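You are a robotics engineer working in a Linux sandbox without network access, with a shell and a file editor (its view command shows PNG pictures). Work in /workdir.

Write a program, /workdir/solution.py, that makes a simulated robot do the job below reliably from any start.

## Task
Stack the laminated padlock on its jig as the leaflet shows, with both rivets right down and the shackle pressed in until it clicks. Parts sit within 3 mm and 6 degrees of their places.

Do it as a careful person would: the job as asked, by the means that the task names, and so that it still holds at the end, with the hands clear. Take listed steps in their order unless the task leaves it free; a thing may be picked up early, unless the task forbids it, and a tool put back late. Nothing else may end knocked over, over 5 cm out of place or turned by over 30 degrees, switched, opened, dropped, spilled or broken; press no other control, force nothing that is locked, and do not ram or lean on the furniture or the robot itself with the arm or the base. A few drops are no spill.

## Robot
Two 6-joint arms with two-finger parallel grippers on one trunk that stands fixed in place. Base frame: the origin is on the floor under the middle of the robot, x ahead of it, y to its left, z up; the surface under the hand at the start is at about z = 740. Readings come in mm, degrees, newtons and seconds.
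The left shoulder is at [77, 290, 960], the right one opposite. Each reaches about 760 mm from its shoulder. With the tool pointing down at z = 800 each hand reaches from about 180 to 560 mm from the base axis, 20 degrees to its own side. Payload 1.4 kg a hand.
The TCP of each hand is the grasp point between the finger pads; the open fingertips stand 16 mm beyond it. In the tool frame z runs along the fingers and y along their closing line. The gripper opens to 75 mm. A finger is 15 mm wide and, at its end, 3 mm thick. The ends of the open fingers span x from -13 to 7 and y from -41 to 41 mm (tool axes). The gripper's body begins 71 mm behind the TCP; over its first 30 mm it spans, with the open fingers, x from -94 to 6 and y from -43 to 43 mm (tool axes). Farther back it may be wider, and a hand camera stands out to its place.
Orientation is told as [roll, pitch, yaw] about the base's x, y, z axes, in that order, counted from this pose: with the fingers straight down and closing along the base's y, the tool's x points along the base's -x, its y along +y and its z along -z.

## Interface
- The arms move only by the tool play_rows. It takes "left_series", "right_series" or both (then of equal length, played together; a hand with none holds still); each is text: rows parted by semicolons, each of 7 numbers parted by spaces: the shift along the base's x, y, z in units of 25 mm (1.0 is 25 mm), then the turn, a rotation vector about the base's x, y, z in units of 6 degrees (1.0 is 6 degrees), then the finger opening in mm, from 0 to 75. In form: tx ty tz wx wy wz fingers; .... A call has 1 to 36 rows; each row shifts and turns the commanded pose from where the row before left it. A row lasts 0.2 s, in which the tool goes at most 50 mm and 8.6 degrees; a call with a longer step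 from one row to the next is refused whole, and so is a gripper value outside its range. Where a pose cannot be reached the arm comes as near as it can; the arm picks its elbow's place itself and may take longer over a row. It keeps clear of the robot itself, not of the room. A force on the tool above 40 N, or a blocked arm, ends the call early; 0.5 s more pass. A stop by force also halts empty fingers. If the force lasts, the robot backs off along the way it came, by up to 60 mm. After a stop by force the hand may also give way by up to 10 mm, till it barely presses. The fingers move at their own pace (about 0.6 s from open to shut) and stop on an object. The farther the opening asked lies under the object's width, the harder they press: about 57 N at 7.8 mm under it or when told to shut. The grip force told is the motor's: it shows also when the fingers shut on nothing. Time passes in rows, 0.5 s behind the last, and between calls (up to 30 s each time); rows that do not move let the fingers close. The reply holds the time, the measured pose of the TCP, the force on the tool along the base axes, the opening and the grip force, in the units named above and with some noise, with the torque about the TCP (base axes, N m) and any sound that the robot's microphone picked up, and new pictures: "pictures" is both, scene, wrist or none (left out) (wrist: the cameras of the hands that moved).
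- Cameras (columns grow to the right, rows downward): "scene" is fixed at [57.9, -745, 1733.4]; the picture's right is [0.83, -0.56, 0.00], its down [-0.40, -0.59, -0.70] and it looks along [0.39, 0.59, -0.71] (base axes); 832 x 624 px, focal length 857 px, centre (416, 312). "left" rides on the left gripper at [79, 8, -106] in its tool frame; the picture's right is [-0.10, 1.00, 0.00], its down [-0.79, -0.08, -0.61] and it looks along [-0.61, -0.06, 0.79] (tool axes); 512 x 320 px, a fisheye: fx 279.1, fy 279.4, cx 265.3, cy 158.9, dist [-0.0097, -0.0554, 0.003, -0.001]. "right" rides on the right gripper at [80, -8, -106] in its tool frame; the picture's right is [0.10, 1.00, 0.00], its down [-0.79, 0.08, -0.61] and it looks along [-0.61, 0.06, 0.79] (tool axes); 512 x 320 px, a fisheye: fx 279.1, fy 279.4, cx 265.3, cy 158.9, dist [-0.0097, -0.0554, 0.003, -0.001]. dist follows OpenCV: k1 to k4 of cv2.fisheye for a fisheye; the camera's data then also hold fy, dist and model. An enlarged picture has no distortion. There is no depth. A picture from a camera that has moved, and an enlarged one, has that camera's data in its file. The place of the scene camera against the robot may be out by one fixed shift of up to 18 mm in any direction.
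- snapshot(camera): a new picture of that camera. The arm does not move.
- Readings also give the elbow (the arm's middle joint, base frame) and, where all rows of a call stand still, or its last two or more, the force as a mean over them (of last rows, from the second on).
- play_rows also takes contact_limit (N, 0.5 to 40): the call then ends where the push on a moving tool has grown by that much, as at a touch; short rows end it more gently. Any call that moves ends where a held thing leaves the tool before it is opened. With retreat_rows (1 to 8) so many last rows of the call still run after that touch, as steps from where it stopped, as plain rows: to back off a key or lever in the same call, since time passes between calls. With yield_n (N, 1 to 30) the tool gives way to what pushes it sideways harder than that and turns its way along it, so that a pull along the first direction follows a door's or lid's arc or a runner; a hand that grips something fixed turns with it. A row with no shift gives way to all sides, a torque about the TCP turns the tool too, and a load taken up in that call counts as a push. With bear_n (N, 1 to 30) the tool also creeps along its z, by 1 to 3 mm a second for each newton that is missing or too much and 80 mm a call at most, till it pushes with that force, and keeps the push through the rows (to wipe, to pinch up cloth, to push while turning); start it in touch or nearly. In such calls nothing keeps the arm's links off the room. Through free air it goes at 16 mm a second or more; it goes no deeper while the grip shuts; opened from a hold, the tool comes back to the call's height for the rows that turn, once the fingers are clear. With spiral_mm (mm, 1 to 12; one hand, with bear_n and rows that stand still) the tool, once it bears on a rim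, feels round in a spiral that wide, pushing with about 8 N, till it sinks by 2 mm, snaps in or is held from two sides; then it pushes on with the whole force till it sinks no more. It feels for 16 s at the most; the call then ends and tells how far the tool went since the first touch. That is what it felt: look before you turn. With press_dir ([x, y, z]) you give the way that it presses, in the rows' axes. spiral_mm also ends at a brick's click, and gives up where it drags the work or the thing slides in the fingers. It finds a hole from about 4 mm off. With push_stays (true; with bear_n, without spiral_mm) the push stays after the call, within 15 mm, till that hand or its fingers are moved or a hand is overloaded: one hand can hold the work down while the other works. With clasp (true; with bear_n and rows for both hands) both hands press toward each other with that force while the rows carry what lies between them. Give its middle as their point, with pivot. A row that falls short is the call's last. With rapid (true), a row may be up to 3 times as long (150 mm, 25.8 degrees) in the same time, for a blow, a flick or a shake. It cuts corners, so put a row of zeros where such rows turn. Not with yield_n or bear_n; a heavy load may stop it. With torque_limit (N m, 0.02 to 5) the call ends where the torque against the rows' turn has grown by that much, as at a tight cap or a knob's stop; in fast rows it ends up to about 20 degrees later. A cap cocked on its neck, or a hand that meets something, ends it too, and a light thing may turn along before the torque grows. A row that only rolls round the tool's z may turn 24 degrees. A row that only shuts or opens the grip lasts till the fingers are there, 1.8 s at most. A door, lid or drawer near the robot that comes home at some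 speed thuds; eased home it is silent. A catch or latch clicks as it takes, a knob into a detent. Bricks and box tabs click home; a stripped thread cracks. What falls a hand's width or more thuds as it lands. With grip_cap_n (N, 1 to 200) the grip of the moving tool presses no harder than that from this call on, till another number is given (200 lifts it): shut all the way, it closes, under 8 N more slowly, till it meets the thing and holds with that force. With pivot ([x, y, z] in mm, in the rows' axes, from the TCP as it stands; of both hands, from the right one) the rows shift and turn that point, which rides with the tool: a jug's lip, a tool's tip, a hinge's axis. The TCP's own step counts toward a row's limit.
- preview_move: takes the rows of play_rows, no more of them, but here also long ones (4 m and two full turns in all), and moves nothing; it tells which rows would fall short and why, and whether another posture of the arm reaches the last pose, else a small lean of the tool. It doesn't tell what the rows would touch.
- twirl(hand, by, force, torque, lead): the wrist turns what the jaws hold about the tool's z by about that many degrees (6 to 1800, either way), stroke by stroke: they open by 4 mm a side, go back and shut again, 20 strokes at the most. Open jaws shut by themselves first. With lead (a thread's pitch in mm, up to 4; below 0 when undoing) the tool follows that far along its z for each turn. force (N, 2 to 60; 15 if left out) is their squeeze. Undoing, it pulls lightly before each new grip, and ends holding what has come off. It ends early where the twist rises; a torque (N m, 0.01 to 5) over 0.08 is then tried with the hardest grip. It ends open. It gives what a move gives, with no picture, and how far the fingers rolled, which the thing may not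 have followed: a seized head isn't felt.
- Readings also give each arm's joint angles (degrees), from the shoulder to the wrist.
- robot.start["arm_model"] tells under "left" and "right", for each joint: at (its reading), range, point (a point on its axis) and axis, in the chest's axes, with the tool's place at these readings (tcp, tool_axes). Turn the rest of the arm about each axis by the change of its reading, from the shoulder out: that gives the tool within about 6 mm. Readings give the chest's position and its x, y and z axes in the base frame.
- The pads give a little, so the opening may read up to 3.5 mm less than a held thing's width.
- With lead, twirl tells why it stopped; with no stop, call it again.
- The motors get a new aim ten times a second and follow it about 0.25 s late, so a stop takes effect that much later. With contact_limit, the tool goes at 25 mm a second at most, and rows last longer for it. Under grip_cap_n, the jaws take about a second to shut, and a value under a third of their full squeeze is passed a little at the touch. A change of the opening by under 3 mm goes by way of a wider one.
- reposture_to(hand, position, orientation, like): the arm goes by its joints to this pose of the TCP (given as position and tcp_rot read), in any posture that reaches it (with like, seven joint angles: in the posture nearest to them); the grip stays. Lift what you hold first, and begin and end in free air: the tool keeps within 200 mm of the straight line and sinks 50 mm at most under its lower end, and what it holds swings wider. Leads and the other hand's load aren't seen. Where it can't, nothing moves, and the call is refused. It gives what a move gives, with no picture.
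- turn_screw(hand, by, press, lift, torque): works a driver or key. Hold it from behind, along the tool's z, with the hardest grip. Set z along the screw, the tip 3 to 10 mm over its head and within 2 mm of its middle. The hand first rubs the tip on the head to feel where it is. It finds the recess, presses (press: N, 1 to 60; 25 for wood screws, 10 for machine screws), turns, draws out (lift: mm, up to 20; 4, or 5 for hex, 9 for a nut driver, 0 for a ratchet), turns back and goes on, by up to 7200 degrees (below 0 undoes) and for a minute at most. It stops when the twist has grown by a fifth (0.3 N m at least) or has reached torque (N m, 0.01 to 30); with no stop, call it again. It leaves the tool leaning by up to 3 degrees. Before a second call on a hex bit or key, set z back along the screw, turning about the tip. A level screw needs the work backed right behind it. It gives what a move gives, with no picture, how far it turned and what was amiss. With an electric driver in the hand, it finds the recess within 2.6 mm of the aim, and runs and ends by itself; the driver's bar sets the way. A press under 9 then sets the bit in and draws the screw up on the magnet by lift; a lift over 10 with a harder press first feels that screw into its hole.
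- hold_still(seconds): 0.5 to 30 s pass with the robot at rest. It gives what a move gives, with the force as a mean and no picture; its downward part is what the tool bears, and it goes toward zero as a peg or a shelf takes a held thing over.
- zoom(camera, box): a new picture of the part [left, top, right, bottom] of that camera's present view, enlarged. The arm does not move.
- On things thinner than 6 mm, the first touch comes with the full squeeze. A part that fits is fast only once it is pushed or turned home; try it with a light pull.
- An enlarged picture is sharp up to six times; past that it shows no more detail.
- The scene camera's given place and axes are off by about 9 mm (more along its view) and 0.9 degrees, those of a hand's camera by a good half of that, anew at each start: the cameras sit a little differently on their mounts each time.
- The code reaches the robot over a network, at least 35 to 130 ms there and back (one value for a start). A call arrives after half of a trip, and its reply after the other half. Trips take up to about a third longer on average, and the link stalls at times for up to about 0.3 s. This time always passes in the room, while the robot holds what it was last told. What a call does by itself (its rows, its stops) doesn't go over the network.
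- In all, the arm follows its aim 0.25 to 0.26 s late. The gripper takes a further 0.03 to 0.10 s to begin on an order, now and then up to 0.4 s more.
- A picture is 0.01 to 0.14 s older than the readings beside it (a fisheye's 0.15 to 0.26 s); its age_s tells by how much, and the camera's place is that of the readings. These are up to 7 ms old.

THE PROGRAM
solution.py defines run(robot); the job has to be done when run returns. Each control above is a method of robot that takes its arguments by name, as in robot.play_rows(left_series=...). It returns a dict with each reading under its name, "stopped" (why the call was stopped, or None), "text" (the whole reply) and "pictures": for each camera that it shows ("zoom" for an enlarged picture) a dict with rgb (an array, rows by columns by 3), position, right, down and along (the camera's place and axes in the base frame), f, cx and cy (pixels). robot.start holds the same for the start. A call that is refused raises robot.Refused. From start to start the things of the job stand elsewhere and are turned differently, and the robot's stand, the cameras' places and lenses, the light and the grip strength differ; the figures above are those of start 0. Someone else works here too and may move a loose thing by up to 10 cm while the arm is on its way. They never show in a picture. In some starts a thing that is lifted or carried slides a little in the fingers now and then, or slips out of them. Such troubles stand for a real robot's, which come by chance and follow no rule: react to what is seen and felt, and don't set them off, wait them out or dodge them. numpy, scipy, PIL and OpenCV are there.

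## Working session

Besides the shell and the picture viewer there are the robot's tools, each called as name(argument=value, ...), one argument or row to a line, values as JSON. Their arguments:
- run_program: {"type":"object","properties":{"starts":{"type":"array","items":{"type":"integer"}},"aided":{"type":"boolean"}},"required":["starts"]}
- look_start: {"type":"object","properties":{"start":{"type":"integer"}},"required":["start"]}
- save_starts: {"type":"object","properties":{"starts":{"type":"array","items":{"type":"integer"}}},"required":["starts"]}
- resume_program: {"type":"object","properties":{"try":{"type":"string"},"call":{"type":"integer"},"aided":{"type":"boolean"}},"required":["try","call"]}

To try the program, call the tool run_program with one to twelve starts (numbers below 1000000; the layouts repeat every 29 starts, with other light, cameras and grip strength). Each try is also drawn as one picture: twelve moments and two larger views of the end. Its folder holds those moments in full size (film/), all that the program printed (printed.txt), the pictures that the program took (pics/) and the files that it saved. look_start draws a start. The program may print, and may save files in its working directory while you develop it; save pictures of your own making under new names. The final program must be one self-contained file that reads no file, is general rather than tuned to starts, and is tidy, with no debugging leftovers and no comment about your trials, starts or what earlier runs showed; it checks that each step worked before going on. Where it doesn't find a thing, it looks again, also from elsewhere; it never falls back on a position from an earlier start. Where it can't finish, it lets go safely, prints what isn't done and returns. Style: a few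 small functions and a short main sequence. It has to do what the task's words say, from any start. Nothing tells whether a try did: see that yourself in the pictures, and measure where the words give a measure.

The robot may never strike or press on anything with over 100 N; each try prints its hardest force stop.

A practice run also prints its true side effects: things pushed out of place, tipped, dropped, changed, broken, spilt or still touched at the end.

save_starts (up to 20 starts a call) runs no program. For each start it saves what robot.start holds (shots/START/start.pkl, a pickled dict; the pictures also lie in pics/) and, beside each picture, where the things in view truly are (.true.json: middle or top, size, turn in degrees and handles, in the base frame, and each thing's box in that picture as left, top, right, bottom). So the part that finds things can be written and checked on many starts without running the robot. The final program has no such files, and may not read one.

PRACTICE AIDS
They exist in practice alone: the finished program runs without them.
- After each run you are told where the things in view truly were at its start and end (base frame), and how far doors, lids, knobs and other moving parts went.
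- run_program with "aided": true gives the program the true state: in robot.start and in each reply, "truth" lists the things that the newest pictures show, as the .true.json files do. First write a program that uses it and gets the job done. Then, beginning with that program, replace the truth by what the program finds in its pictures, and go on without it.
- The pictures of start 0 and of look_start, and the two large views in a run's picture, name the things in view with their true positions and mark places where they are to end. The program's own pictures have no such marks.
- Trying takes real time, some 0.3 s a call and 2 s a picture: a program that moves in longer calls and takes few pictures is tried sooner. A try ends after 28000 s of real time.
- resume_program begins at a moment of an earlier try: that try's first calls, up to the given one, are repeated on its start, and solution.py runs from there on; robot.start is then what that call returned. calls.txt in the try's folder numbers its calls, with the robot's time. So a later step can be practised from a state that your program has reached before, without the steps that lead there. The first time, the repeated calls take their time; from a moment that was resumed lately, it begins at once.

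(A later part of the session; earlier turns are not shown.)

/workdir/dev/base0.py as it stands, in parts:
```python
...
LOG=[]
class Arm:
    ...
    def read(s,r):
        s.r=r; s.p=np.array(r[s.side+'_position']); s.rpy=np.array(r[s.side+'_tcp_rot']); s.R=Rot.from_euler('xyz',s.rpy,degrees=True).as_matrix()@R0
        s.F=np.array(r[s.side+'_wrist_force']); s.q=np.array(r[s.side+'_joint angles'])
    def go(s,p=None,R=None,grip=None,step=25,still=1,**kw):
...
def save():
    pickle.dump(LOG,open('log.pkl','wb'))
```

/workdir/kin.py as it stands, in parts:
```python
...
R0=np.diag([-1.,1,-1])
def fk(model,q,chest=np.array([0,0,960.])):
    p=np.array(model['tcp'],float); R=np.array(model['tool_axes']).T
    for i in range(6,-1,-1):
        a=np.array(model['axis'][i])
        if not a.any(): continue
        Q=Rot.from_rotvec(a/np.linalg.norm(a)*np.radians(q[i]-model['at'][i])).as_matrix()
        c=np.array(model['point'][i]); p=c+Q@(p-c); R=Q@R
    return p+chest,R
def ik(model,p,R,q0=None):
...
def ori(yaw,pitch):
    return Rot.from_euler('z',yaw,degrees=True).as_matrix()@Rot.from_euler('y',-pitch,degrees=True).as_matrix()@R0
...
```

```bash
cd /workdir; head -30 runs/005_start1/printed.txt | cut -c1-330; ls runs/005_start1 runs/005_start1/pics | tr '\n' ' '
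cat > mont.py <<'E'
import sys
from PIL import Image
out=sys.argv[1]; cols=int(sys.argv[2]); ims=[Image.open(f).convert('RGB') for f in sys.argv[3:]]
w=max(i.width for i in ims); h=max(i.height for i in ims); rows=(len(ims)+cols-1)//cols
W=Image.new('RGB',(w*cols,h*rows))
for k,im in enumerate(ims): W.paste(im,((k%cols)*w,(k//cols)*h))
W.save(out)
E
```

```text
right t 2.1 cmd [ 330. -300.  950.] err [-0.9 -0.4  2.2] [-0.4 -0.3 -0.1] F [ 0.6  0.1 -0.2] q [  0.    9.    0.  101.2  69.5  90.    0. ] op 74.8 
left t 4.7 cmd [420.  70. 880.] err [-1.2 -2.7  5. ] [-0.78  0.1  -0.25] F [ 0.   0.2 -0.1] q [ 36.3  22.4   0.  101.3  31.  106.5  32.5] op 75.0 
left t 6.2 cmd [462.  70. 810.] err [-2.6  1.3  2. ] [0.26 0.   0.25] F [-2.6  2.2  0.6] q [ 32.9  35.6   0.   99.1  19.6 106.1  29.5] op 75.0 
{'position': array([338.2,  79.2, 864.8]), 'right': array([0.08, 1.  , 0.05]), 'down': array([ 0.38, -0.08,  0.92]), 'along': array([ 0.92, -0.05, -0.38]), 'f': 119.4, 'cx': 255.8, 'cy': 255.8, 'age_s': 0.233, 'rgb': (512, 512, 3)}
{'position': array([338.2,  79.2, 864.8]), 'right': array([0.08, 1.  , 0.05]), 'down': array([ 0.38, -0.08,  0.92]), 'along': array([ 0.92, -0.05, -0.38]), 'f': 525.7, 'cx': 256.6, 'cy': 230.2, 'age_s': 0.226, 'rgb': (512, 512, 3)}
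left t 8.1 cmd [500. -45. 840.] err [-0.4  2.2  4.3] [-0.35  0.2  -0.2 ] F [-4.6  4.7 -0.5] q [ 40.8  57.1   0.   52.4  46.9 108.6  36.8] op 75.0 
left t 9.1 cmd [500. -45. 815.] err [ 1.7 -0.1 10.1] [-0.86 -0.3  -0.2 ] F [0.  0.6 0.4] q [ 40.9  58.    0.   55.2  42.4 108.7  36.9] op 75.0 
left t 10.1 cmd [501. -45. 815.] err [0.3 0.5 8.1] [-0.69 -0.2  -0.2 ] F [-1.2  1.4  0.3] q [ 40.9  58.2   0.   55.3  42.4 108.7  36.9] op 75.0 
left t 11.2 cmd [502. -45. 815.] err [-0.4  0.4  5.4] [-0.52 -0.   -0.1 ] F [-3.1  3.6  0.2] q [ 40.8  58.7   0.   54.9  42.4 108.7  36.8] op 75.0 
left t 12.2 cmd [503. -45. 815.] err [-1.4  0.4  5.4] [-0.52 -0.   -0.1 ] F [-4.   2.3  0.3] q [ 40.8  58.7   0.   54.9  42.4 108.7  36.8] op 75.0 
left t 13.1 cmd [504. -45. 815.] err [-0.7 -0.9  5.4] [-0.61 -0.1  -0.15] F [-2.9  3.  -0.3] q [ 40.8  59.3   0.   53.8  42.8 108.7  36.8] op 75.0 
left t 14.1 cmd [503. -45. 815.] err [ 0.4 -0.9  5.5] [-0.61 -0.1  -0.15] F [-3.4  3.4  0.5] q [ 40.8  59.3   0.   53.8  42.8 108.7  36.8] op 75.0 
left t 15.0 cmd [502. -45. 815.] err [ 1.1 -1.6  5.5] [-0.61 -0.1  -0.15] F [-0.7  0.3 -0.2] q [ 40.9  59.3   0.   53.7  42.9 108.7  36.9] op 75.0 
left t 16.0 cmd [501. -45. 815.] err [ 1.5 -1.7  4.7] [-0.61 -0.   -0.15] F [ 1.2 -0.6  1.2] q [ 41.   59.4   0.   53.8  42.9 108.7  37. ] op 75.0 
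left t 16.9 cmd [500. -45. 815.] err [0.5 0.  1.2] [-0.26  0.4  -0.15] F [ 0.7 -1.3  0.1] q [ 41.   59.4   0.   54.4  42.7 108.7  37. ] op 75.0 
left t 17.9 cmd [499. -45. 815.] err [-0.8  1.8 -3.3] [ 0.18  0.8  -0.1 ] F [ 1.8 -2.6 -0.2] q [ 41.   59.4   0.   55.2  42.5 108.7  37. ] op 75.0 
left t 18.8 cmd [498. -45. 815.] err [-1.1  1.4 -4.7] [ 0.18  0.9  -0.2 ] F [ 2.9 -2.  -0.3] q [ 41.1  59.5   0.   55.5  42.4 108.8  37.1] op 75.0 
left t 19.8 cmd [498. -44. 815.] err [-1.4  1.2 -6.6] [ 0.35  1.   -0.1 ] F [ 2.3 -1.5  0.3] q [ 41.1  59.5   0.   55.8  42.1 108.8  37.1] op 75.0 
left t 20.7 cmd [498. -43. 815.] err [-1.   0.4 -6.6] [ 0.26  0.9  -0.05] F [ 2.7 -2.1  0.6] q [ 41.   59.5   0.   55.8  42.  108.8  37.1] op 75.0 
left t 21.7 cmd [498. -42. 815.] err [-1.9  0.9 -7.2] [ 0.35  1.   -0.1 ] F [ 2.6 -2.4 -0.1] q [ 41.   59.2   0.   56.5  41.8 108.8  37.1] op 75.0 
left t 22.6 cmd [498. -41. 815.] err [-2.2  0.7 -7.5] [ 0.35  1.   -0.  ] F [ 2.4 -2.8  0.6] q [ 40.9  59.    0.   56.9  41.6 108.8  37.1] op 75.0 
left t 23.6 cmd [498. -42. 815.] err [-2.9  0.8 -7.4] [ 0.35  1.   -0.1 ] F [ 1.8 -2.4 -1.1] q [ 41.   59.    0.   56.9  41.6 108.8  37.1] op 75.0 
left t 24.5 cmd [498. -43. 815.] err [-3.   1.6 -7.3] [ 0.35  1.   -0.1 ] F [ 0.4 -0.2  0. ] q [ 41.1  59.    0.   57.   41.6 108.8  37.1] op 75.0 
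left t 25.5 cmd [498. -44. 815.] err [-3.   2.6 -7.2] [ 0.35  1.   -0.1 ] F [ 1.3 -0.6 -0.6] q [ 41.1  59.    0.   57.   41.6 108.8  37.1] op 75.0 
left t 26.4 cmd [498. -45. 815.] err [-2.4  2.2 -4.9] [ 0.18  0.8  -0.1 ] F [-0.8  1.5 -1.5] q [ 41.1  58.9   0.   56.5  41.8 108.8  37.2] op 75.0 
left t 27.4 cmd [498. -46. 815.] err [-1.3  1.9 -1.7] [ 0.   0.6 -0.1] F [-1.9  2.1 -1.2] q [ 41.2  58.9   0.   55.9  42.1 108.8  37.2] op 75.0 
left t 28.3 cmd [498. -47. 815.] err [-0.1  1.7  0.5] [-0.26  0.4  -0.15] F [-1.9  1.7 -0.9] q [ 41.2  58.9   0.   55.5  42.2 108.8  37.2] op 75.0 
left t 29.3 cmd [498. -47. 816.] err [0.4 1.2 1.7] [-0.26  0.3  -0.15] F [-1.3  2.8  0. ] q [ 41.2  58.8   0.   55.2  42.5 108.8  37.2] op 75.0 
left t 30.2 cmd [498. -47. 817.] err [ 1.8 -0.9  4. ] [-0.61 -0.   -0.15] F [ 1.2 -1.1  0.4] q [ 41.2  58.9   0.   54.4  42.9 108.8  37.3] op 75.0 
left t 31.2 cmd [498. -47. 818.] err [ 1.7 -1.   2.8] [-0.52 -0.   -0.1 ] F [ 0.2 -0.6  0.7] q [ 41.3  59.    0.   54.3  42.9 108.8  37.3] op 75.0 
runs/005_start1: calls.txt film film.png log.pkl pics printed.txt solution.py  runs/005_start1/pics: 000_left.json 000_left.png 000_right.json 000_right.png 000_scene.json 000_scene.png 003_left.json 003_left.png 003_scene.json 003_scene.png 004_zoom.json 004_zoom.png 005_zoom.json 005_zoom.png 006_left.json 006_left.png 006_scene.json 006_scene.png 007_left.json 007_left.png 007_scene.json 007_scene.png 008_zoom.json 008_zoom.png 044_left.json 044_left.png 045_left.json 045_left.png 046_zoom.json 046_zoom.png 050_right.json 050_right.png 050_scene.json 050_scene.png 051_zoom.json 051_zoom.png 052_right.json 052_right.png 052_scene.json 052_scene.png 053_zoom.json 053_zoom.png 
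```

```bash
cd /workdir; P=runs/005_start1/pics; python3 mont.py pics/m.png 3 $P/004_zoom.png $P/005_zoom.png $P/008_zoom.png $P/046_zoom.png $P/051_zoom.png $P/053_zoom.png; python3 mont.py pics/m2.png 2 $P/003_scene.png $P/007_scene.png
```

```text
(no output)
```

View /workdir/pics/m.png

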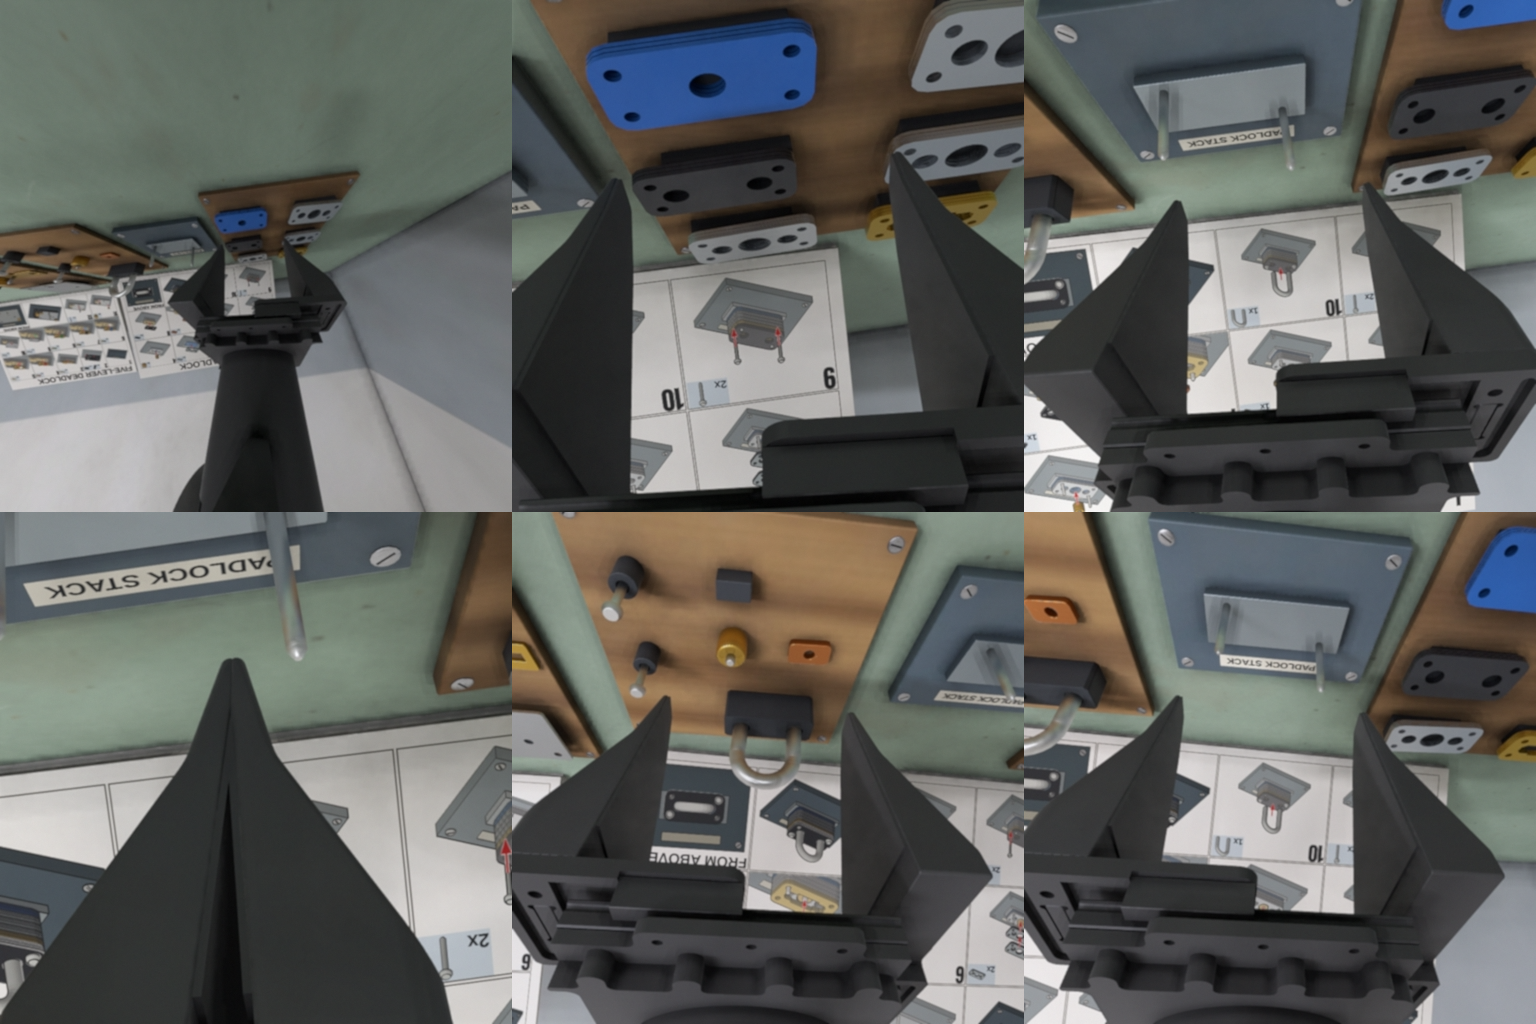

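View /workdir/pics/m2.png

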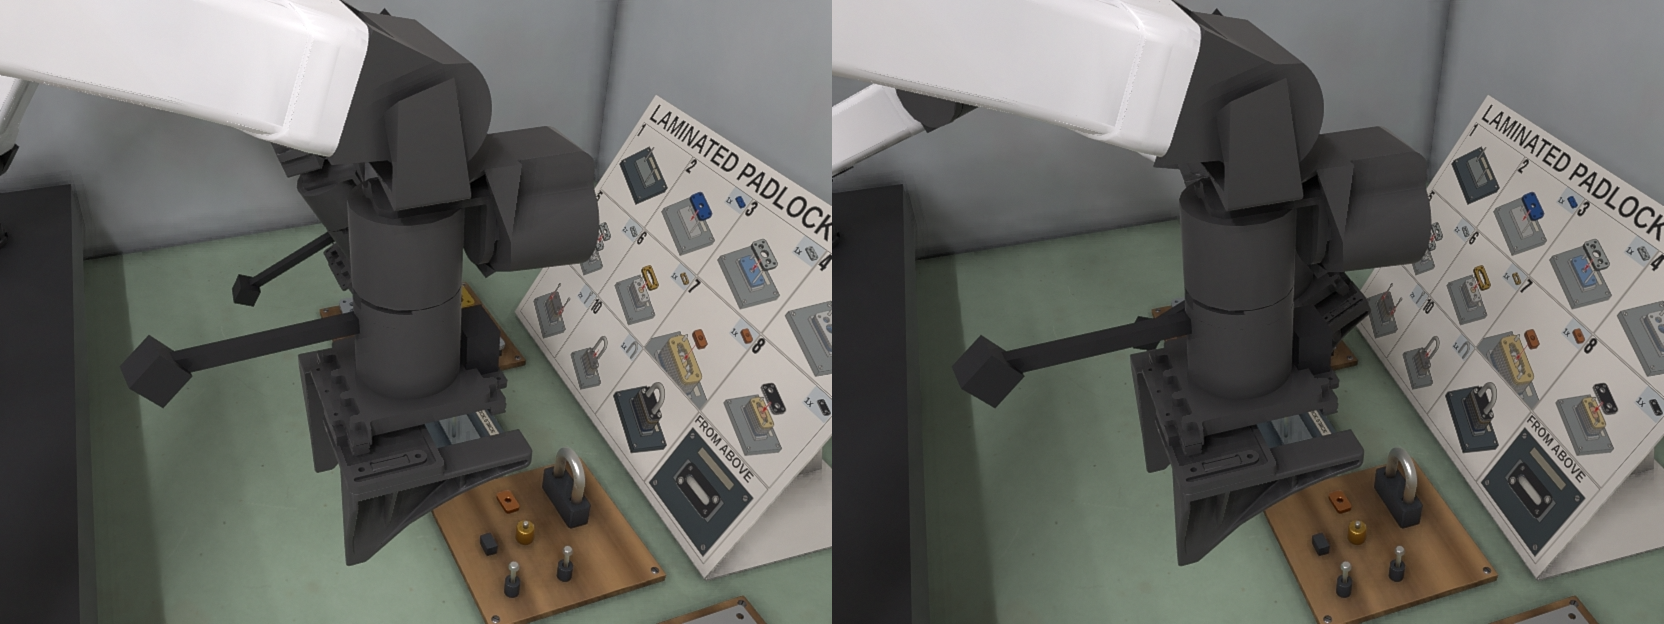

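```bash
cd /workdir; cat > an1.py <<'E'
import re,pickle,numpy as np
from kin import *
np.set_printoptions(precision=2,suppress=True,linewidth=200,floatmode='fixed',sign=' ')
M=pickle.load(open('shots/1/start.pkl','rb'))['arm_model']['left']
for l in open('runs/005_start1/printed.txt'):
    if not l.startswith('left t'): continue
    a=[np.array(x.split(),float) for x in re.findall(r'\[([^\]]*)\]',l)]
    cp,e,w,F,q=a
    R=ori(0,30)
    qc,_=ik(M,cp,R,q); qm,_=ik(M,cp+e,Rot.from_rotvec(np.radians(w)).as_matrix()@R,q)
    i=[0,1,3,4,5,6]
    print(qc[i],'err',(q-qc)[i],'fkerr',fk(M,q)[0]-cp-e)
E
python3 an1.py
```

```text
[  36.14   22.97  101.68   30.34  107.15   32.32] err [ 0.16 -0.57 -0.38  0.66 -0.65  0.18] fkerr [-0.29 -0.16  0.03]
[  32.80   36.29   98.54   19.27  105.71   29.17] err [ 0.10 -0.69  0.56  0.33  0.39  0.33] fkerr [ 0.14  0.37  0.25]
[  41.14   58.03   51.60   46.85  109.20   37.11] err [-0.34 -0.93  0.80  0.05 -0.60 -0.31] fkerr [-0.05  0.48 -0.25]
[  41.14   59.25   55.03   42.21  109.20   37.11] err [-0.24 -1.25  0.17  0.19 -0.50 -0.21] fkerr [-0.05 -0.01  0.27]
[  41.07   59.49   54.58   42.40  109.18   37.04] err [-0.17 -1.29  0.72 -0.00 -0.48 -0.14] fkerr [-0.38  0.01 -0.17]
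[  41.00   59.73   54.12   42.60  109.15   36.98] err [-0.20 -1.03  0.78 -0.20 -0.45 -0.18] fkerr [ 0.47  0.49  0.02]
[  40.92   59.97   53.66   42.79  109.12   36.91] err [-0.12 -1.27  1.24 -0.39 -0.42 -0.11] fkerr [ 0.47  0.49  0.02]
[  40.85   60.21   53.19   42.99  109.09   36.84] err [-0.05 -0.91  0.61 -0.19 -0.39 -0.04] fkerr [ 0.43  0.35 -0.06]
[  40.92   59.97   53.66   42.79  109.12   36.91] err [-0.12 -0.67  0.14  0.01 -0.42 -0.11] fkerr [ 0.33  0.35 -0.16]
[  41.00   59.73   54.12   42.60  109.15   36.98] err [-0.10 -0.43 -0.42  0.30 -0.45 -0.08] fkerr [ 0.08  0.16  0.27]
[  41.07   59.49   54.58   42.40  109.18   37.04] err [-0.07 -0.09 -0.78  0.50 -0.48 -0.04] fkerr [-0.47 -0.12 -0.42]
[  41.14   59.25   55.03   42.21  109.20   37.11] err [-0.14  0.15 -0.63  0.49 -0.50 -0.11] fkerr [-0.04 -0.45  0.03]
[  41.21   59.02   55.47   42.02  109.23   37.18] err [-0.21  0.38 -0.27  0.48 -0.53 -0.18] fkerr [-0.07 -0.23  0.41]
[  41.28   58.78   55.91   41.84  109.26   37.25] err [-0.18  0.72 -0.41  0.56 -0.46 -0.15] fkerr [-0.20  0.44 -0.59]
[  41.20   58.57   56.33   41.61  109.23   37.17] err [-0.10  0.93 -0.53  0.49 -0.43 -0.07] fkerr [-0.10 -0.19  0.02]
[  41.12   58.35   56.75   41.38  109.20   37.09] err [-0.12  1.15 -0.95  0.62 -0.40  0.01] fkerr [ 0.41  0.11  0.12]
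[  41.04   58.14   57.16   41.16  109.16   37.01] err [-0.04  1.06 -0.66  0.64 -0.36  0.09] fkerr [-0.11 -0.16 -0.02]
[  40.95   57.93   57.56   40.94  109.13   36.93] err [-0.05  1.07 -0.66  0.66 -0.33  0.17] fkerr [ 0.29  0.23  0.21]
[  41.04   58.14   57.16   41.16  109.16   37.01] err [-0.04  0.86 -0.26  0.44 -0.36  0.09] fkerr [ 0.39  0.37  0.11]
[  41.12   58.35   56.75   41.38  109.20   37.09] err [-0.02  0.65  0.25  0.22 -0.40  0.01] fkerr [-0.48  0.14 -0.52]
[  41.20   58.57   56.33   41.61  109.23   37.17] err [-0.10  0.43  0.67 -0.01 -0.43 -0.07] fkerr [-0.48  0.14 -0.62]
[  41.28   58.78   55.91   41.84  109.26   37.25] err [-0.18  0.12  0.59 -0.04 -0.46 -0.05] fkerr [ 0.39  0.19  0.47]
[  41.37   59.00   55.49   42.07  109.29   37.33] err [-0.17 -0.10  0.41  0.03 -0.49 -0.13] fkerr [ 0.00 -0.43  0.18]
[  41.45   59.23   55.06   42.30  109.33   37.41] err [-0.25 -0.33  0.44 -0.10 -0.53 -0.21] fkerr [-0.02 -0.25  0.04]
[  41.45   59.17   54.95   42.47  109.33   37.41] err [-0.25 -0.37  0.25  0.03 -0.53 -0.21] fkerr [-0.15 -0.08  0.08]
[  41.45   59.11   54.83   42.65  109.33   37.41] err [-0.25 -0.21 -0.43  0.25 -0.53 -0.11] fkerr [-0.05  0.63 -0.24]
[  41.45   59.05   54.71   42.83  109.33   37.41] err [-0.15 -0.05 -0.41  0.07 -0.53 -0.11] fkerr [-0.38 -0.19 -0.44]
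[  41.45   58.99   54.59   43.01  109.33   37.41] err [-0.15 -0.09 -0.19 -0.11 -0.53 -0.11] fkerr [-0.36 -0.13 -0.04]
[  41.45   59.05   54.71   42.83  109.33   37.41] err [-0.15 -0.15 -0.41  0.17 -0.53 -0.11] fkerr [-0.31 -0.08  0.39]
[  41.45   59.11   54.83   42.65  109.33   37.41] err [-0.15 -0.11 -0.43  0.25 -0.53 -0.11] fkerr [-0.24 -0.67  0.11]
[  41.45   59.17   54.95   42.47  109.33   37.41] err [-0.15 -0.17 -0.35  0.43 -0.53 -0.11] fkerr [-0.17 -0.13 -0.18]
[  41.45   59.23   55.06   42.30  109.33   37.41] err [-0.15 -0.23 -0.16  0.30 -0.53 -0.11] fkerr [-0.34 -0.28  0.12]
[  41.45   59.29   55.18   42.12  109.33   37.41] err [-0.15 -0.29 -0.08  0.28 -0.53 -0.11] fkerr [ 0.04 -0.18  0.16]
[  41.45   59.35   55.29   41.95  109.33   37.41] err [-0.15 -0.35 -0.19  0.45 -0.53 -0.11] fkerr [-0.06 -0.08  0.06]
[  41.45   59.35   55.29   41.95  109.33   37.41] err [-0.15 -0.35 -0.19  0.45 -0.53 -0.11] fkerr [ 0.04 -0.08  0.16]
[  41.45   59.35   55.29   41.95  109.33   37.41] err [-0.15 -0.35 -0.19  0.45 -0.53 -0.11] fkerr [ 0.04 -0.08  0.16]
[  26.96    8.93  115.48   28.34  103.10   23.78] err [ 0.24  0.47  0.02  0.16  0.20  0.12] fkerr [ 0.19 -0.25  0.10]
```

```bash
cd /workdir; cat > dev/jbase.py <<'E'
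def fk(model,q):
    p=np.array(model['tcp'],float); R=np.array(model['tool_axes']).T
    u,_,vt=np.linalg.svd(R); R=u@vt
    for i in range(6,-1,-1):
        a=np.array(model['axis'][i])
        if not a.any(): continue
        Q=Rot.from_rotvec(a/np.linalg.norm(a)*np.radians(q[i]-model['at'][i])).as_matrix()
        c=np.array(model['point'][i]); p=c+Q@(p-c); R=Q@R
    return p+[0,0,960],R
IDX=[0,1,3,4,5,6]
def ik(model,p,R,q):
    from scipy.optimize import least_squares
    q=np.array(q,float)
    def f(x):
        q[IDX]=x; pp,RR=fk(model,q)
        return np.r_[pp-p,200*Rot.from_matrix(RR@R.T).as_rotvec()]
    q[IDX]=least_squares(f,q[IDX]).x
    return q
class JArm(Arm):
    def init(s):
        s.m=s.robot.start['arm_model'][s.side]; s.q0=ik(s.m,s.cp,s.cR,s.q)
    def jgo(s,dqs,tag='',**kw):
        rows=[]
        for dq in dqs:
            q=s.q0.copy(); q[IDX]+=dq
            p,R=fk(s.m,q)
            rows.append(' '.join(f'{v:.6f}' for v in np.r_[(p-s.cp)/25,np.degrees(Rot.from_matrix(R@s.cR.T).as_rotvec())/6,s.grip]))
            s.cp,s.cR=p,R
        r=s.robot.play_rows(**{s.side+'_series':';'.join(rows)},**kw); s.read(r)
        LOG.append(dict(tag=tag,dqs=np.array([np.zeros(6)+d for d in dqs]),q0=s.q0,r={k:v for k,v in r.items() if k!='pictures'},m=s.m,side=s.side))
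E
cat > dev/e2.py <<'E'
def run(robot):
    L=JArm(robot,'left')
    L.go([420,70,880],ori(0,30))
    L.go([500,-45,870]); L.init()
    S=np.array([.5,1,-1,1,1,.5])
    for k in list(range(30))+list(range(30,-30,-1))+list(range(-30,1)): L.jgo([S*k*.1],'A')
    for k in range(10): L.jgo([S*0]*5,'B')
    rng=np.random.default_rng(0)
    for k in range(60): L.jgo([S*rng.uniform(-2,2,6)],'C')
    for n in (1,3,8):
        for k in range(6):
            L.jgo([S*-1.5,S*-3],'Db'); L.jgo([S*(-3+3*(i+1)/n) for i in range(n)],f'D{n}')
    for k in range(8):
        c=S*rng.uniform(-1,1,6)
        L.jgo([c+S*(-1)**i*2.2*(1-i/16) for i in range(17)],'F')
    c=S*0
    for a in np.r_[np.arange(.4,2.2,.1),-np.arange(.4,2.2,.1)]:
        L.jgo([S*a,S*0],'E')
    print(L.r['text'])
    save()
E
cat dev/base0.py dev/jbase.py dev/e2.py > solution.py
```

```text
(no output)
```

run_program(
  starts=[1],
)

```text
start 1: the program ran to its end; ended at 268 s after 273 calls; force stops 0; side effects: none; picture: runs/006_start1/film.png
truly, at the start (base frame, mm): keyhole plate middle [462.0, 70.0, 760.0], turned -90.0 degrees; core plate middle [465.0, 165.0, 760.0], turned -93.0 degrees; core plate middle [588.0, 75.0, 760.0], turned -86.0 degrees; core plate middle [526.0, 166.0, 760.0], turned -90.0 degrees; latch plate middle [590.0, 166.0, 760.0], turned -90.0 degrees; shackle plate middle [525.0, 64.0, 760.0], turned -89.0 degrees; lock cylinder middle [510.0, -208.0, 758.0], turned -99.0 degrees; locking bar middle [513.0, -165.0, 750.0], turned -88.0 degrees; rivet middle [476.0, -255.0, 765.0], turned -90.0 degrees; rivet middle [524.0, -255.0, 765.0], turned -90.0 degrees; shackle middle [562.0, -184.0, 780.0], turned -90.0 degrees; lock case middle [458.0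, -384.0, 761.0], turned -86.0 degrees; dead bolt middle [536.0, -374.0, 757.0], turned -90.0 degrees; cover plate middle [608.0, -384.0, 759.0], turned -90.0 degrees; bolt keep middle [536.0, -458.0, 758.0], turned -90.0 degrees
truly, at the end (base frame, mm): keyhole plate middle [462.0, 70.0, 760.0], turned -90.0 degrees; core plate middle [465.0, 165.0, 760.0], turned -93.0 degrees; core plate middle [588.0, 75.0, 760.0], turned -86.0 degrees; core plate middle [526.0, 166.0, 760.0], turned -90.0 degrees; latch plate middle [590.0, 166.0, 760.0], turned -90.0 degrees; shackle plate middle [525.0, 64.0, 760.0], turned -89.0 degrees; lock cylinder middle [510.0, -208.0, 758.0], turned -99.0 degrees; locking bar middle [513.0, -165.0, 750.0], turned -88.0 degrees; rivet middle [476.0, -255.0, 765.0], turned -90.0 degrees; rivet middle [524.0, -255.0, 765.0], turned -90.0 degrees; shackle middle [562.0, -184.0, 780.0], turned -90.0 degrees; padlock leaflet middle [741.0, -89.0, 873.0], turned -93.0 degrees; lock case middle [458.0, -384.0, 761.0], turned -86.0 degrees; dead bolt middle [536.0, -374.0, 757.0], turned -90.0 degrees; cover plate middle [608.0, -384.0, 759.0], turned -90.0 degrees; bolt keep middle [536.0, -458.0, 758.0], turned -90.0 degrees
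left t 2.5 cmd [420.  70. 880.] err [-1.1 -2.9  6.5] [-0.78 -0.3  -0.15] F [-0.8  0.   0.2] q [ 36.4  22.1   0.  101.5  30.8 106.8  32.6] op 75.0 
left t 4.6 cmd [500. -45. 870.] err [0.4 2.7 3.2] [-0.35 -0.   -0.2 ] F [-4.9  5.8 -1.6] q [ 40.8  56.3   0.   47.3  52.4 108.7  36.7] op 75.0 
t: 268.2
left_position: [500.6, -44.3, 871.1]
left_tcp_rot: [-0.2, -29.9, 0.0]
left_wrist_force: [-0.4, 1.3, 0.5]
left_moment: [-0.01, 0.02, -0.01]
left_opening: 75.0
left_gripper_force: 0.1
left_joint angles: [41.0, 57.4, 0.0, 45.6, 53.3, 108.9, 36.9]
left_elbow: [242.1, 142.3, 1101.3]
right_position: [299.1, -146.2, 975.2]
right_tcp_rot: [0.4, 0.0, 0.0]
right_wrist_force: [0.5, 0.7, -0.1]
right_moment: [0.01, 0.0, 0.01]
right_opening: 74.8
right_gripper_force: 0.0
right_joint angles: [28.3, 10.8, 0.0, 93.8, 75.2, 89.6, 28.3]
right_elbow: [120.6, -267.3, 1218.5]
left joints allow a turn about the tool's z of: [10.0, -80.0]
chest position: [-0.0, 0.1, 959.9]
chest axes: [[1.0, 0.0, 0.0], [0.0, 1.0, 0.0], [0.0, 0.0, 1.0]]
```

```bash
python3 -c "import matplotlib" ; python3 -c "import cv2,scipy,numpy;print(cv2.__version__,scipy.__version__,numpy.__version__)"; python3 -c "import mujoco"
```

```text
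4.12.0 1.16.1 2.3.5Traceback (most recent call last):
  File "<string>", line 1, in <module>
    import matplotlib
ModuleNotFoundError: No module named 'matplotlib'
```

```bash
cd /workdir; cat > plot.py <<'E'
import numpy as np, cv2
COL=[(200,60,0),(0,0,220),(0,150,0),(150,0,150),(0,140,200),(90,90,90)]
def panel(series,title='',w=1500,h=220):
    im=np.full((h,w,3),255,np.uint8)
    xs=[np.asarray(s[0],float) for s in series]; ys=[np.asarray(s[1],float) for s in series]
    x0,x1=min(x.min() for x in xs),max(x.max() for x in xs); y0,y1=min(y.min() for y in ys),max(y.max() for y in ys)
    if y1-y0<1e-9: y1=y0+1
    X=lambda x:(50+(x-x0)/(x1-x0)*(w-60)); Y=lambda y:(h-15-(y-y0)/(y1-y0)*(h-30))
    st=10**np.floor(np.log10((y1-y0)/2)); st=st*2 if (y1-y0)/st>10 else st
    for y in np.arange(np.ceil(y0/st),np.floor(y1/st)+1)*st:
        cv2.line(im,(50,int(Y(y))),(w,int(Y(y))),(225,225,225) if abs(y)>1e-9 else (150,150,150)); cv2.putText(im,f'{y:.3g}',(2,int(Y(y))+4),0,.4,(0,0,0))
    st=10**np.floor(np.log10((x1-x0)/2))
    for x in np.arange(np.ceil(x0/st),np.floor(x1/st)+1)*st: cv2.putText(im,f'{x:.4g}',(int(X(x)),h-2),0,.35,(0,0,0))
    for k,(x,y) in enumerate(zip(xs,ys)):
        P=np.c_[X(x),Y(y)].astype(np.int32)
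        if len(series[k])<3: cv2.polylines(im,[P],False,COL[k%6],1,cv2.LINE_AA)
        for p in P: cv2.circle(im,tuple(int(v) for v in p),2,COL[k%6],-1)
    cv2.putText(im,title,(60,12),0,.45,(0,0,0))
    return im
def save(name,panels): cv2.imwrite(name,np.vstack(panels))
E
cat > an2.py <<'E'
import sys,pickle,numpy as np
from kin import *
import plot
from scipy.optimize import least_squares
np.set_printoptions(precision=2,suppress=True,linewidth=200,floatmode='fixed',sign=' ')
IDX=[0,1,3,4,5,6]
def qest(m,r,side):
    q=np.array(r[side+'_joint angles']); qr=q.copy(); p=np.array(r[side+'_position']); R=Rot.from_euler('xyz',r[side+'_tcp_rot'],degrees=True).as_matrix()@R0
    def f(x):
        q[IDX]=x; pp,RR=fk(m,q)
        return np.r_[(pp-p)/.1,np.degrees(Rot.from_matrix(RR@R.T).as_rotvec())/.04,(q-qr)[IDX]/.04]
    return least_squares(f,qr[IDX]).x
if __name__=='__main__':
    L=pickle.load(open(sys.argv[1]+'/log.pkl','rb'))
    Q=np.array([qest(l['m'],l['r'],l['side'])-l['q0'][IDX] for l in L]); C=np.array([l['dqs'][-1] for l in L]); T=np.array([l['tag'] for l in L])
    n=np.arange(len(L))
    plot.save('pics/p.png',[plot.panel([(n,C[:,j]),(n,Q[:,j])],f'joint {IDX[j]}') for j in range(6)])
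    pickle.dump((Q,C,T),open(sys.argv[1]+'/q.pkl','wb'))
    for t in ('B','D1','D3','D8','F'):
        print(t); print((Q-C)[T==t].T)
E
python3 an2.py runs/006_start1
```

```text
B
[[-0.25 -0.25 -0.24 -0.25 -0.24 -0.23 -0.23 -0.22 -0.22 -0.22]
 [-0.38 -0.36 -0.35 -0.32 -0.32 -0.31 -0.31 -0.31 -0.31 -0.31]
 [-0.21 -0.23 -0.24 -0.30 -0.30 -0.29 -0.30 -0.30 -0.31 -0.31]
 [ 0.16  0.17  0.17  0.20  0.19  0.20  0.19  0.19  0.18  0.18]
 [-0.58 -0.57 -0.57 -0.58 -0.58 -0.58 -0.58 -0.59 -0.59 -0.59]
 [-0.29 -0.29 -0.29 -0.29 -0.29 -0.28 -0.28 -0.32 -0.32 -0.32]]
D1
[[-0.29 -0.32 -0.29 -0.32 -0.13 -0.29]
 [-0.70 -0.82 -0.75 -0.64 -0.52 -0.71]
 [-0.91  0.29 -0.60 -0.27 -0.28  0.32]
 [ 0.56 -0.23 -0.19  0.05  0.21 -0.18]
 [-0.20 -0.20 -0.29 -0.59 -0.43 -0.39]
 [-0.33 -0.11 -0.32 -0.35  0.10 -0.11]]
D3
[[-0.26 -0.24 -0.40 -0.25 -0.31 -0.33]
 [-0.54 -0.53 -1.09 -1.28 -0.70 -0.95]
 [-0.34 -0.21  0.70  1.02 -0.10  0.39]
 [ 0.27  0.29 -0.73 -0.70  0.28 -0.10]
 [-0.72 -0.42 -0.62 -0.52 -0.70 -0.69]
 [-0.23 -0.34 -0.48 -0.29 -0.43 -0.23]]
D8
[[-0.40 -0.36 -0.21 -0.35 -0.17 -0.37]
 [-0.97 -0.62 -0.40 -0.40 -0.51 -0.54]
 [ 0.20 -0.49 -0.10 -0.50 -0.59 -0.62]
 [-0.33  0.50  0.29  0.49  0.60  0.59]
 [-0.89 -0.79 -0.47 -0.69 -0.62 -0.70]
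 [-0.43 -0.19 -0.00 -0.29 -0.03 -0.19]]
F
[[-0.07 -0.11  0.02 -0.16  0.12 -0.12 -0.01 -0.06]
 [-0.09  0.18  0.87  0.68  0.54  0.16  0.80  0.70]
 [-0.35 -0.86 -1.31 -0.92 -1.89 -0.71 -1.83 -0.84]
 [ 0.68  0.80  1.08  0.79  1.29  0.59  1.25  0.89]
 [-0.23 -0.14 -0.34 -0.30 -0.13 -0.24 -0.31 -0.23]
 [-0.02 -0.09 -0.08 -0.16  0.11 -0.20  0.06 -0.14]]
```

View /workdir/pics/p.png

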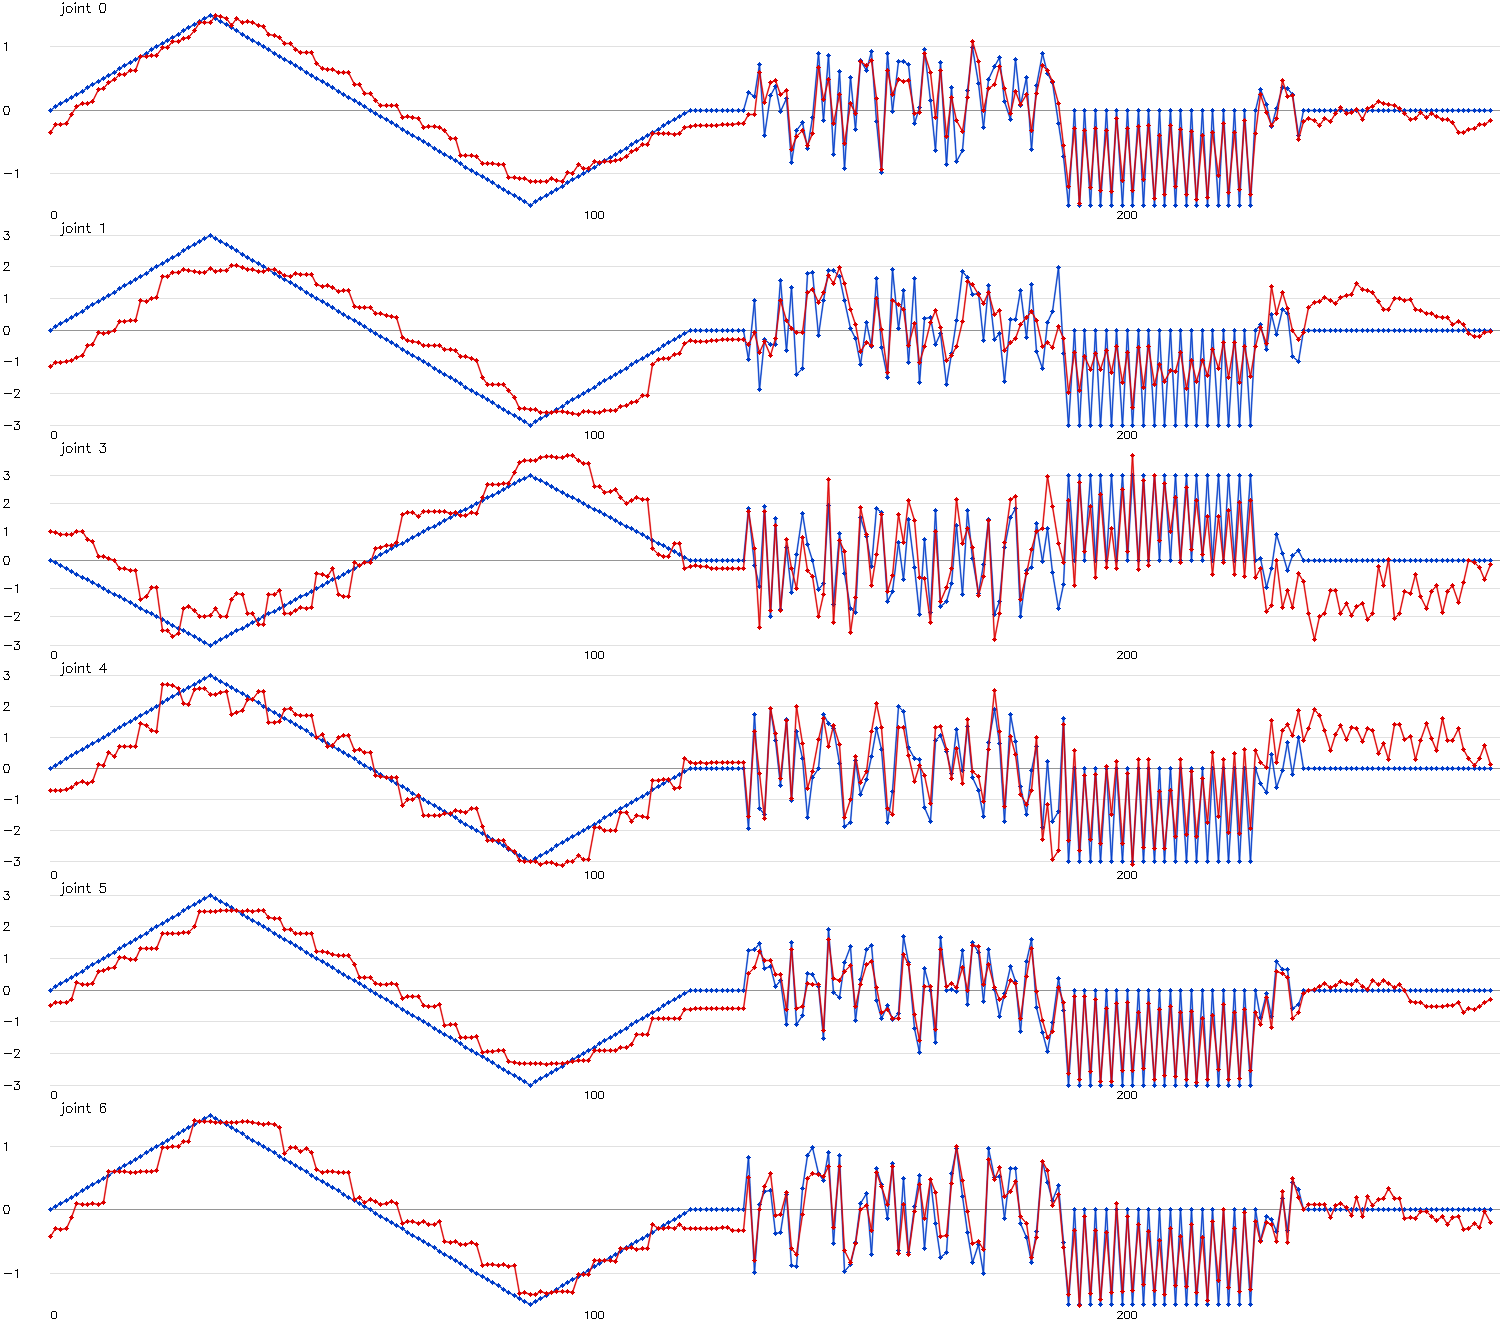

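```bash
cd /workdir; cat > an3.py <<'E'
import sys,pickle,numpy as np
from kin import *
import plot
np.set_printoptions(precision=2,suppress=True,linewidth=200,floatmode='fixed',sign=' ')
IDX=[0,1,3,4,5,6]
L=pickle.load(open(sys.argv[1]+'/log.pkl','rb')); Q,C,T=pickle.load(open(sys.argv[1]+'/q.pkl','rb'))
def jac(m,q):
    p,R=fk(m,q); J=np.zeros((6,6))
    for k,i in enumerate(IDX):
        q2=q.copy(); q2[i]+=.01; p2,R2=fk(m,q2)
        J[:3,k]=(p2-p)/np.radians(.01)/1000; J[3:,k]=Rot.from_matrix(R2@R.T).as_rotvec()/np.radians(.01)
    return J
tau=[];E=[]
for l,q,c in zip(L,Q,C):
    qq=l['q0'].copy(); qq[IDX]+=q; qc=l['q0'].copy(); qc[IDX]+=c
    J=jac(l['m'],qq); tau.append(J.T@np.r_[l['r']['left_wrist_force'],l['r']['left_moment']])
    p,R=fk(l['m'],qq); pc,Rc=fk(l['m'],qc); E.append(np.r_[p-pc,np.degrees(Rot.from_matrix(R@Rc.T).as_rotvec())])
tau=np.array(tau);E=np.array(E); n=np.arange(len(L))
print(J*np.pi/180*np.r_[[1000]*3,[57.3]*3][:,None])
plot.save('pics/p.png',[plot.panel([(n,(Q-C)[:,j]),(n,tau[:,j]*[1,1,1,4,8,8][j])],f'joint {IDX[j]} err, tau',h=170) for j in range(6)]+[plot.panel([(n,E[:,j]) for j in range(3)],'xyz err',h=300)])
E
python3 an3.py runs/006_start1
```

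```text
[[-6.01 -1.17 -3.04 -3.08  1.75 -0.00]
 [-7.69  1.02  2.64  2.68  2.32 -0.77]
 [ 0.00 -9.40 -5.52 -1.11  0.46  0.00]
 [-0.00  0.66  0.66  0.66  0.69 -0.50]
 [ 0.00  0.76  0.76  0.76 -0.60  0.00]
 [-1.00  0.00 -0.00  0.00  0.40  0.87]]
```

View /workdir/pics/p.png

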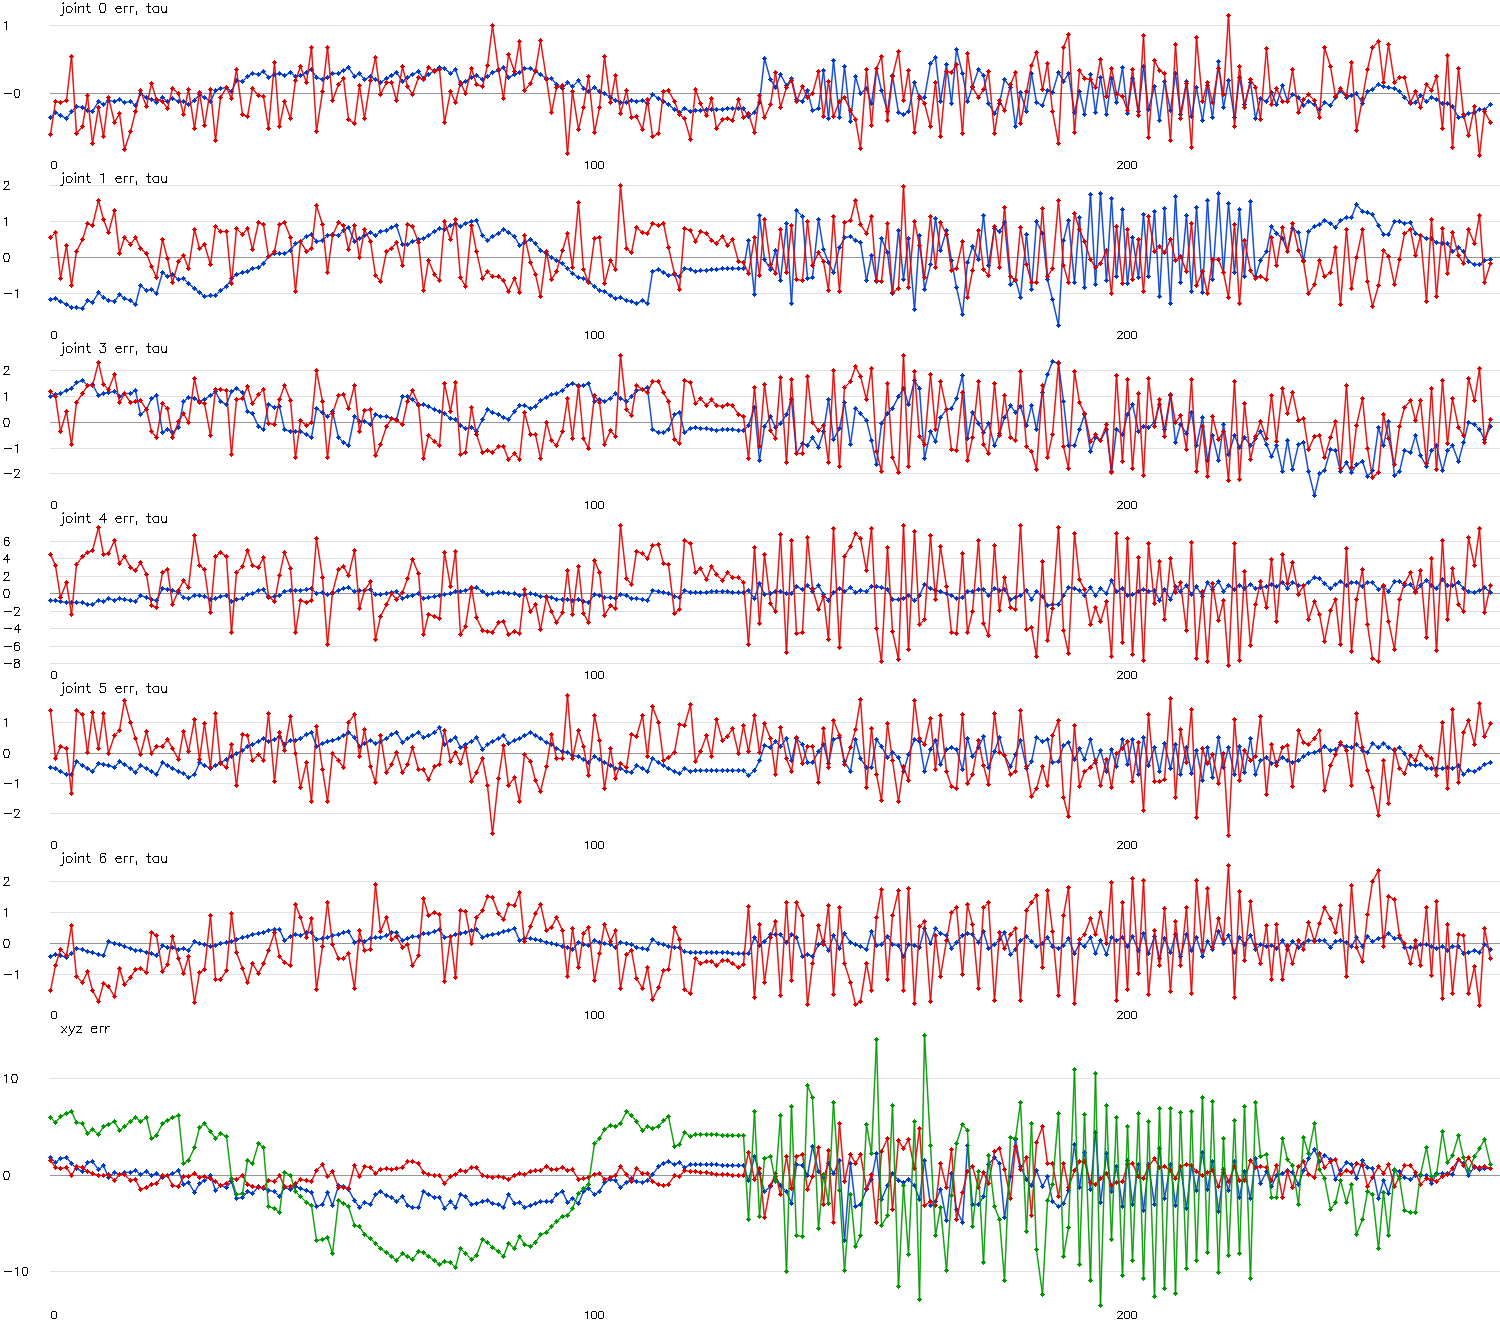

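```bash
cd /workdir; cat > dev/e3.py <<'E'
def run(robot):
    L=JArm(robot,'left')
    L.go([420,70,880],ori(0,30))
    L.go([500,-45,870]); L.init()
    S=np.array([.5,1,-1,1,1,.5])
    for k in range(15): L.jgo([S*0],'H')
    for k in range(15): L.jgo([S*.0005*(-1)**k],'G')
    for k in range(15): L.jgo([S*.02*(-1)**k],'G2')
    for k in range(10): L.jgo([S*.02*(-1)**i for i in range(10)],'I')
    for k in range(15): L.jgo([np.array([0,0,0,0,0,3.])*(k%2)],'J6')
    for k in list(range(30))+list(range(30,-1,-1)): L.jgo([S*k*.1],'A',contact_limit=30)
    for k in list(range(30))+list(range(30,-1,-1)): L.jgo([-S*k*.1],'A',yield_n=30)
    print(L.r['text'])
    save()
E
cat dev/base0.py dev/jbase.py dev/e3.py > solution.py
```

```text
(no output)
```

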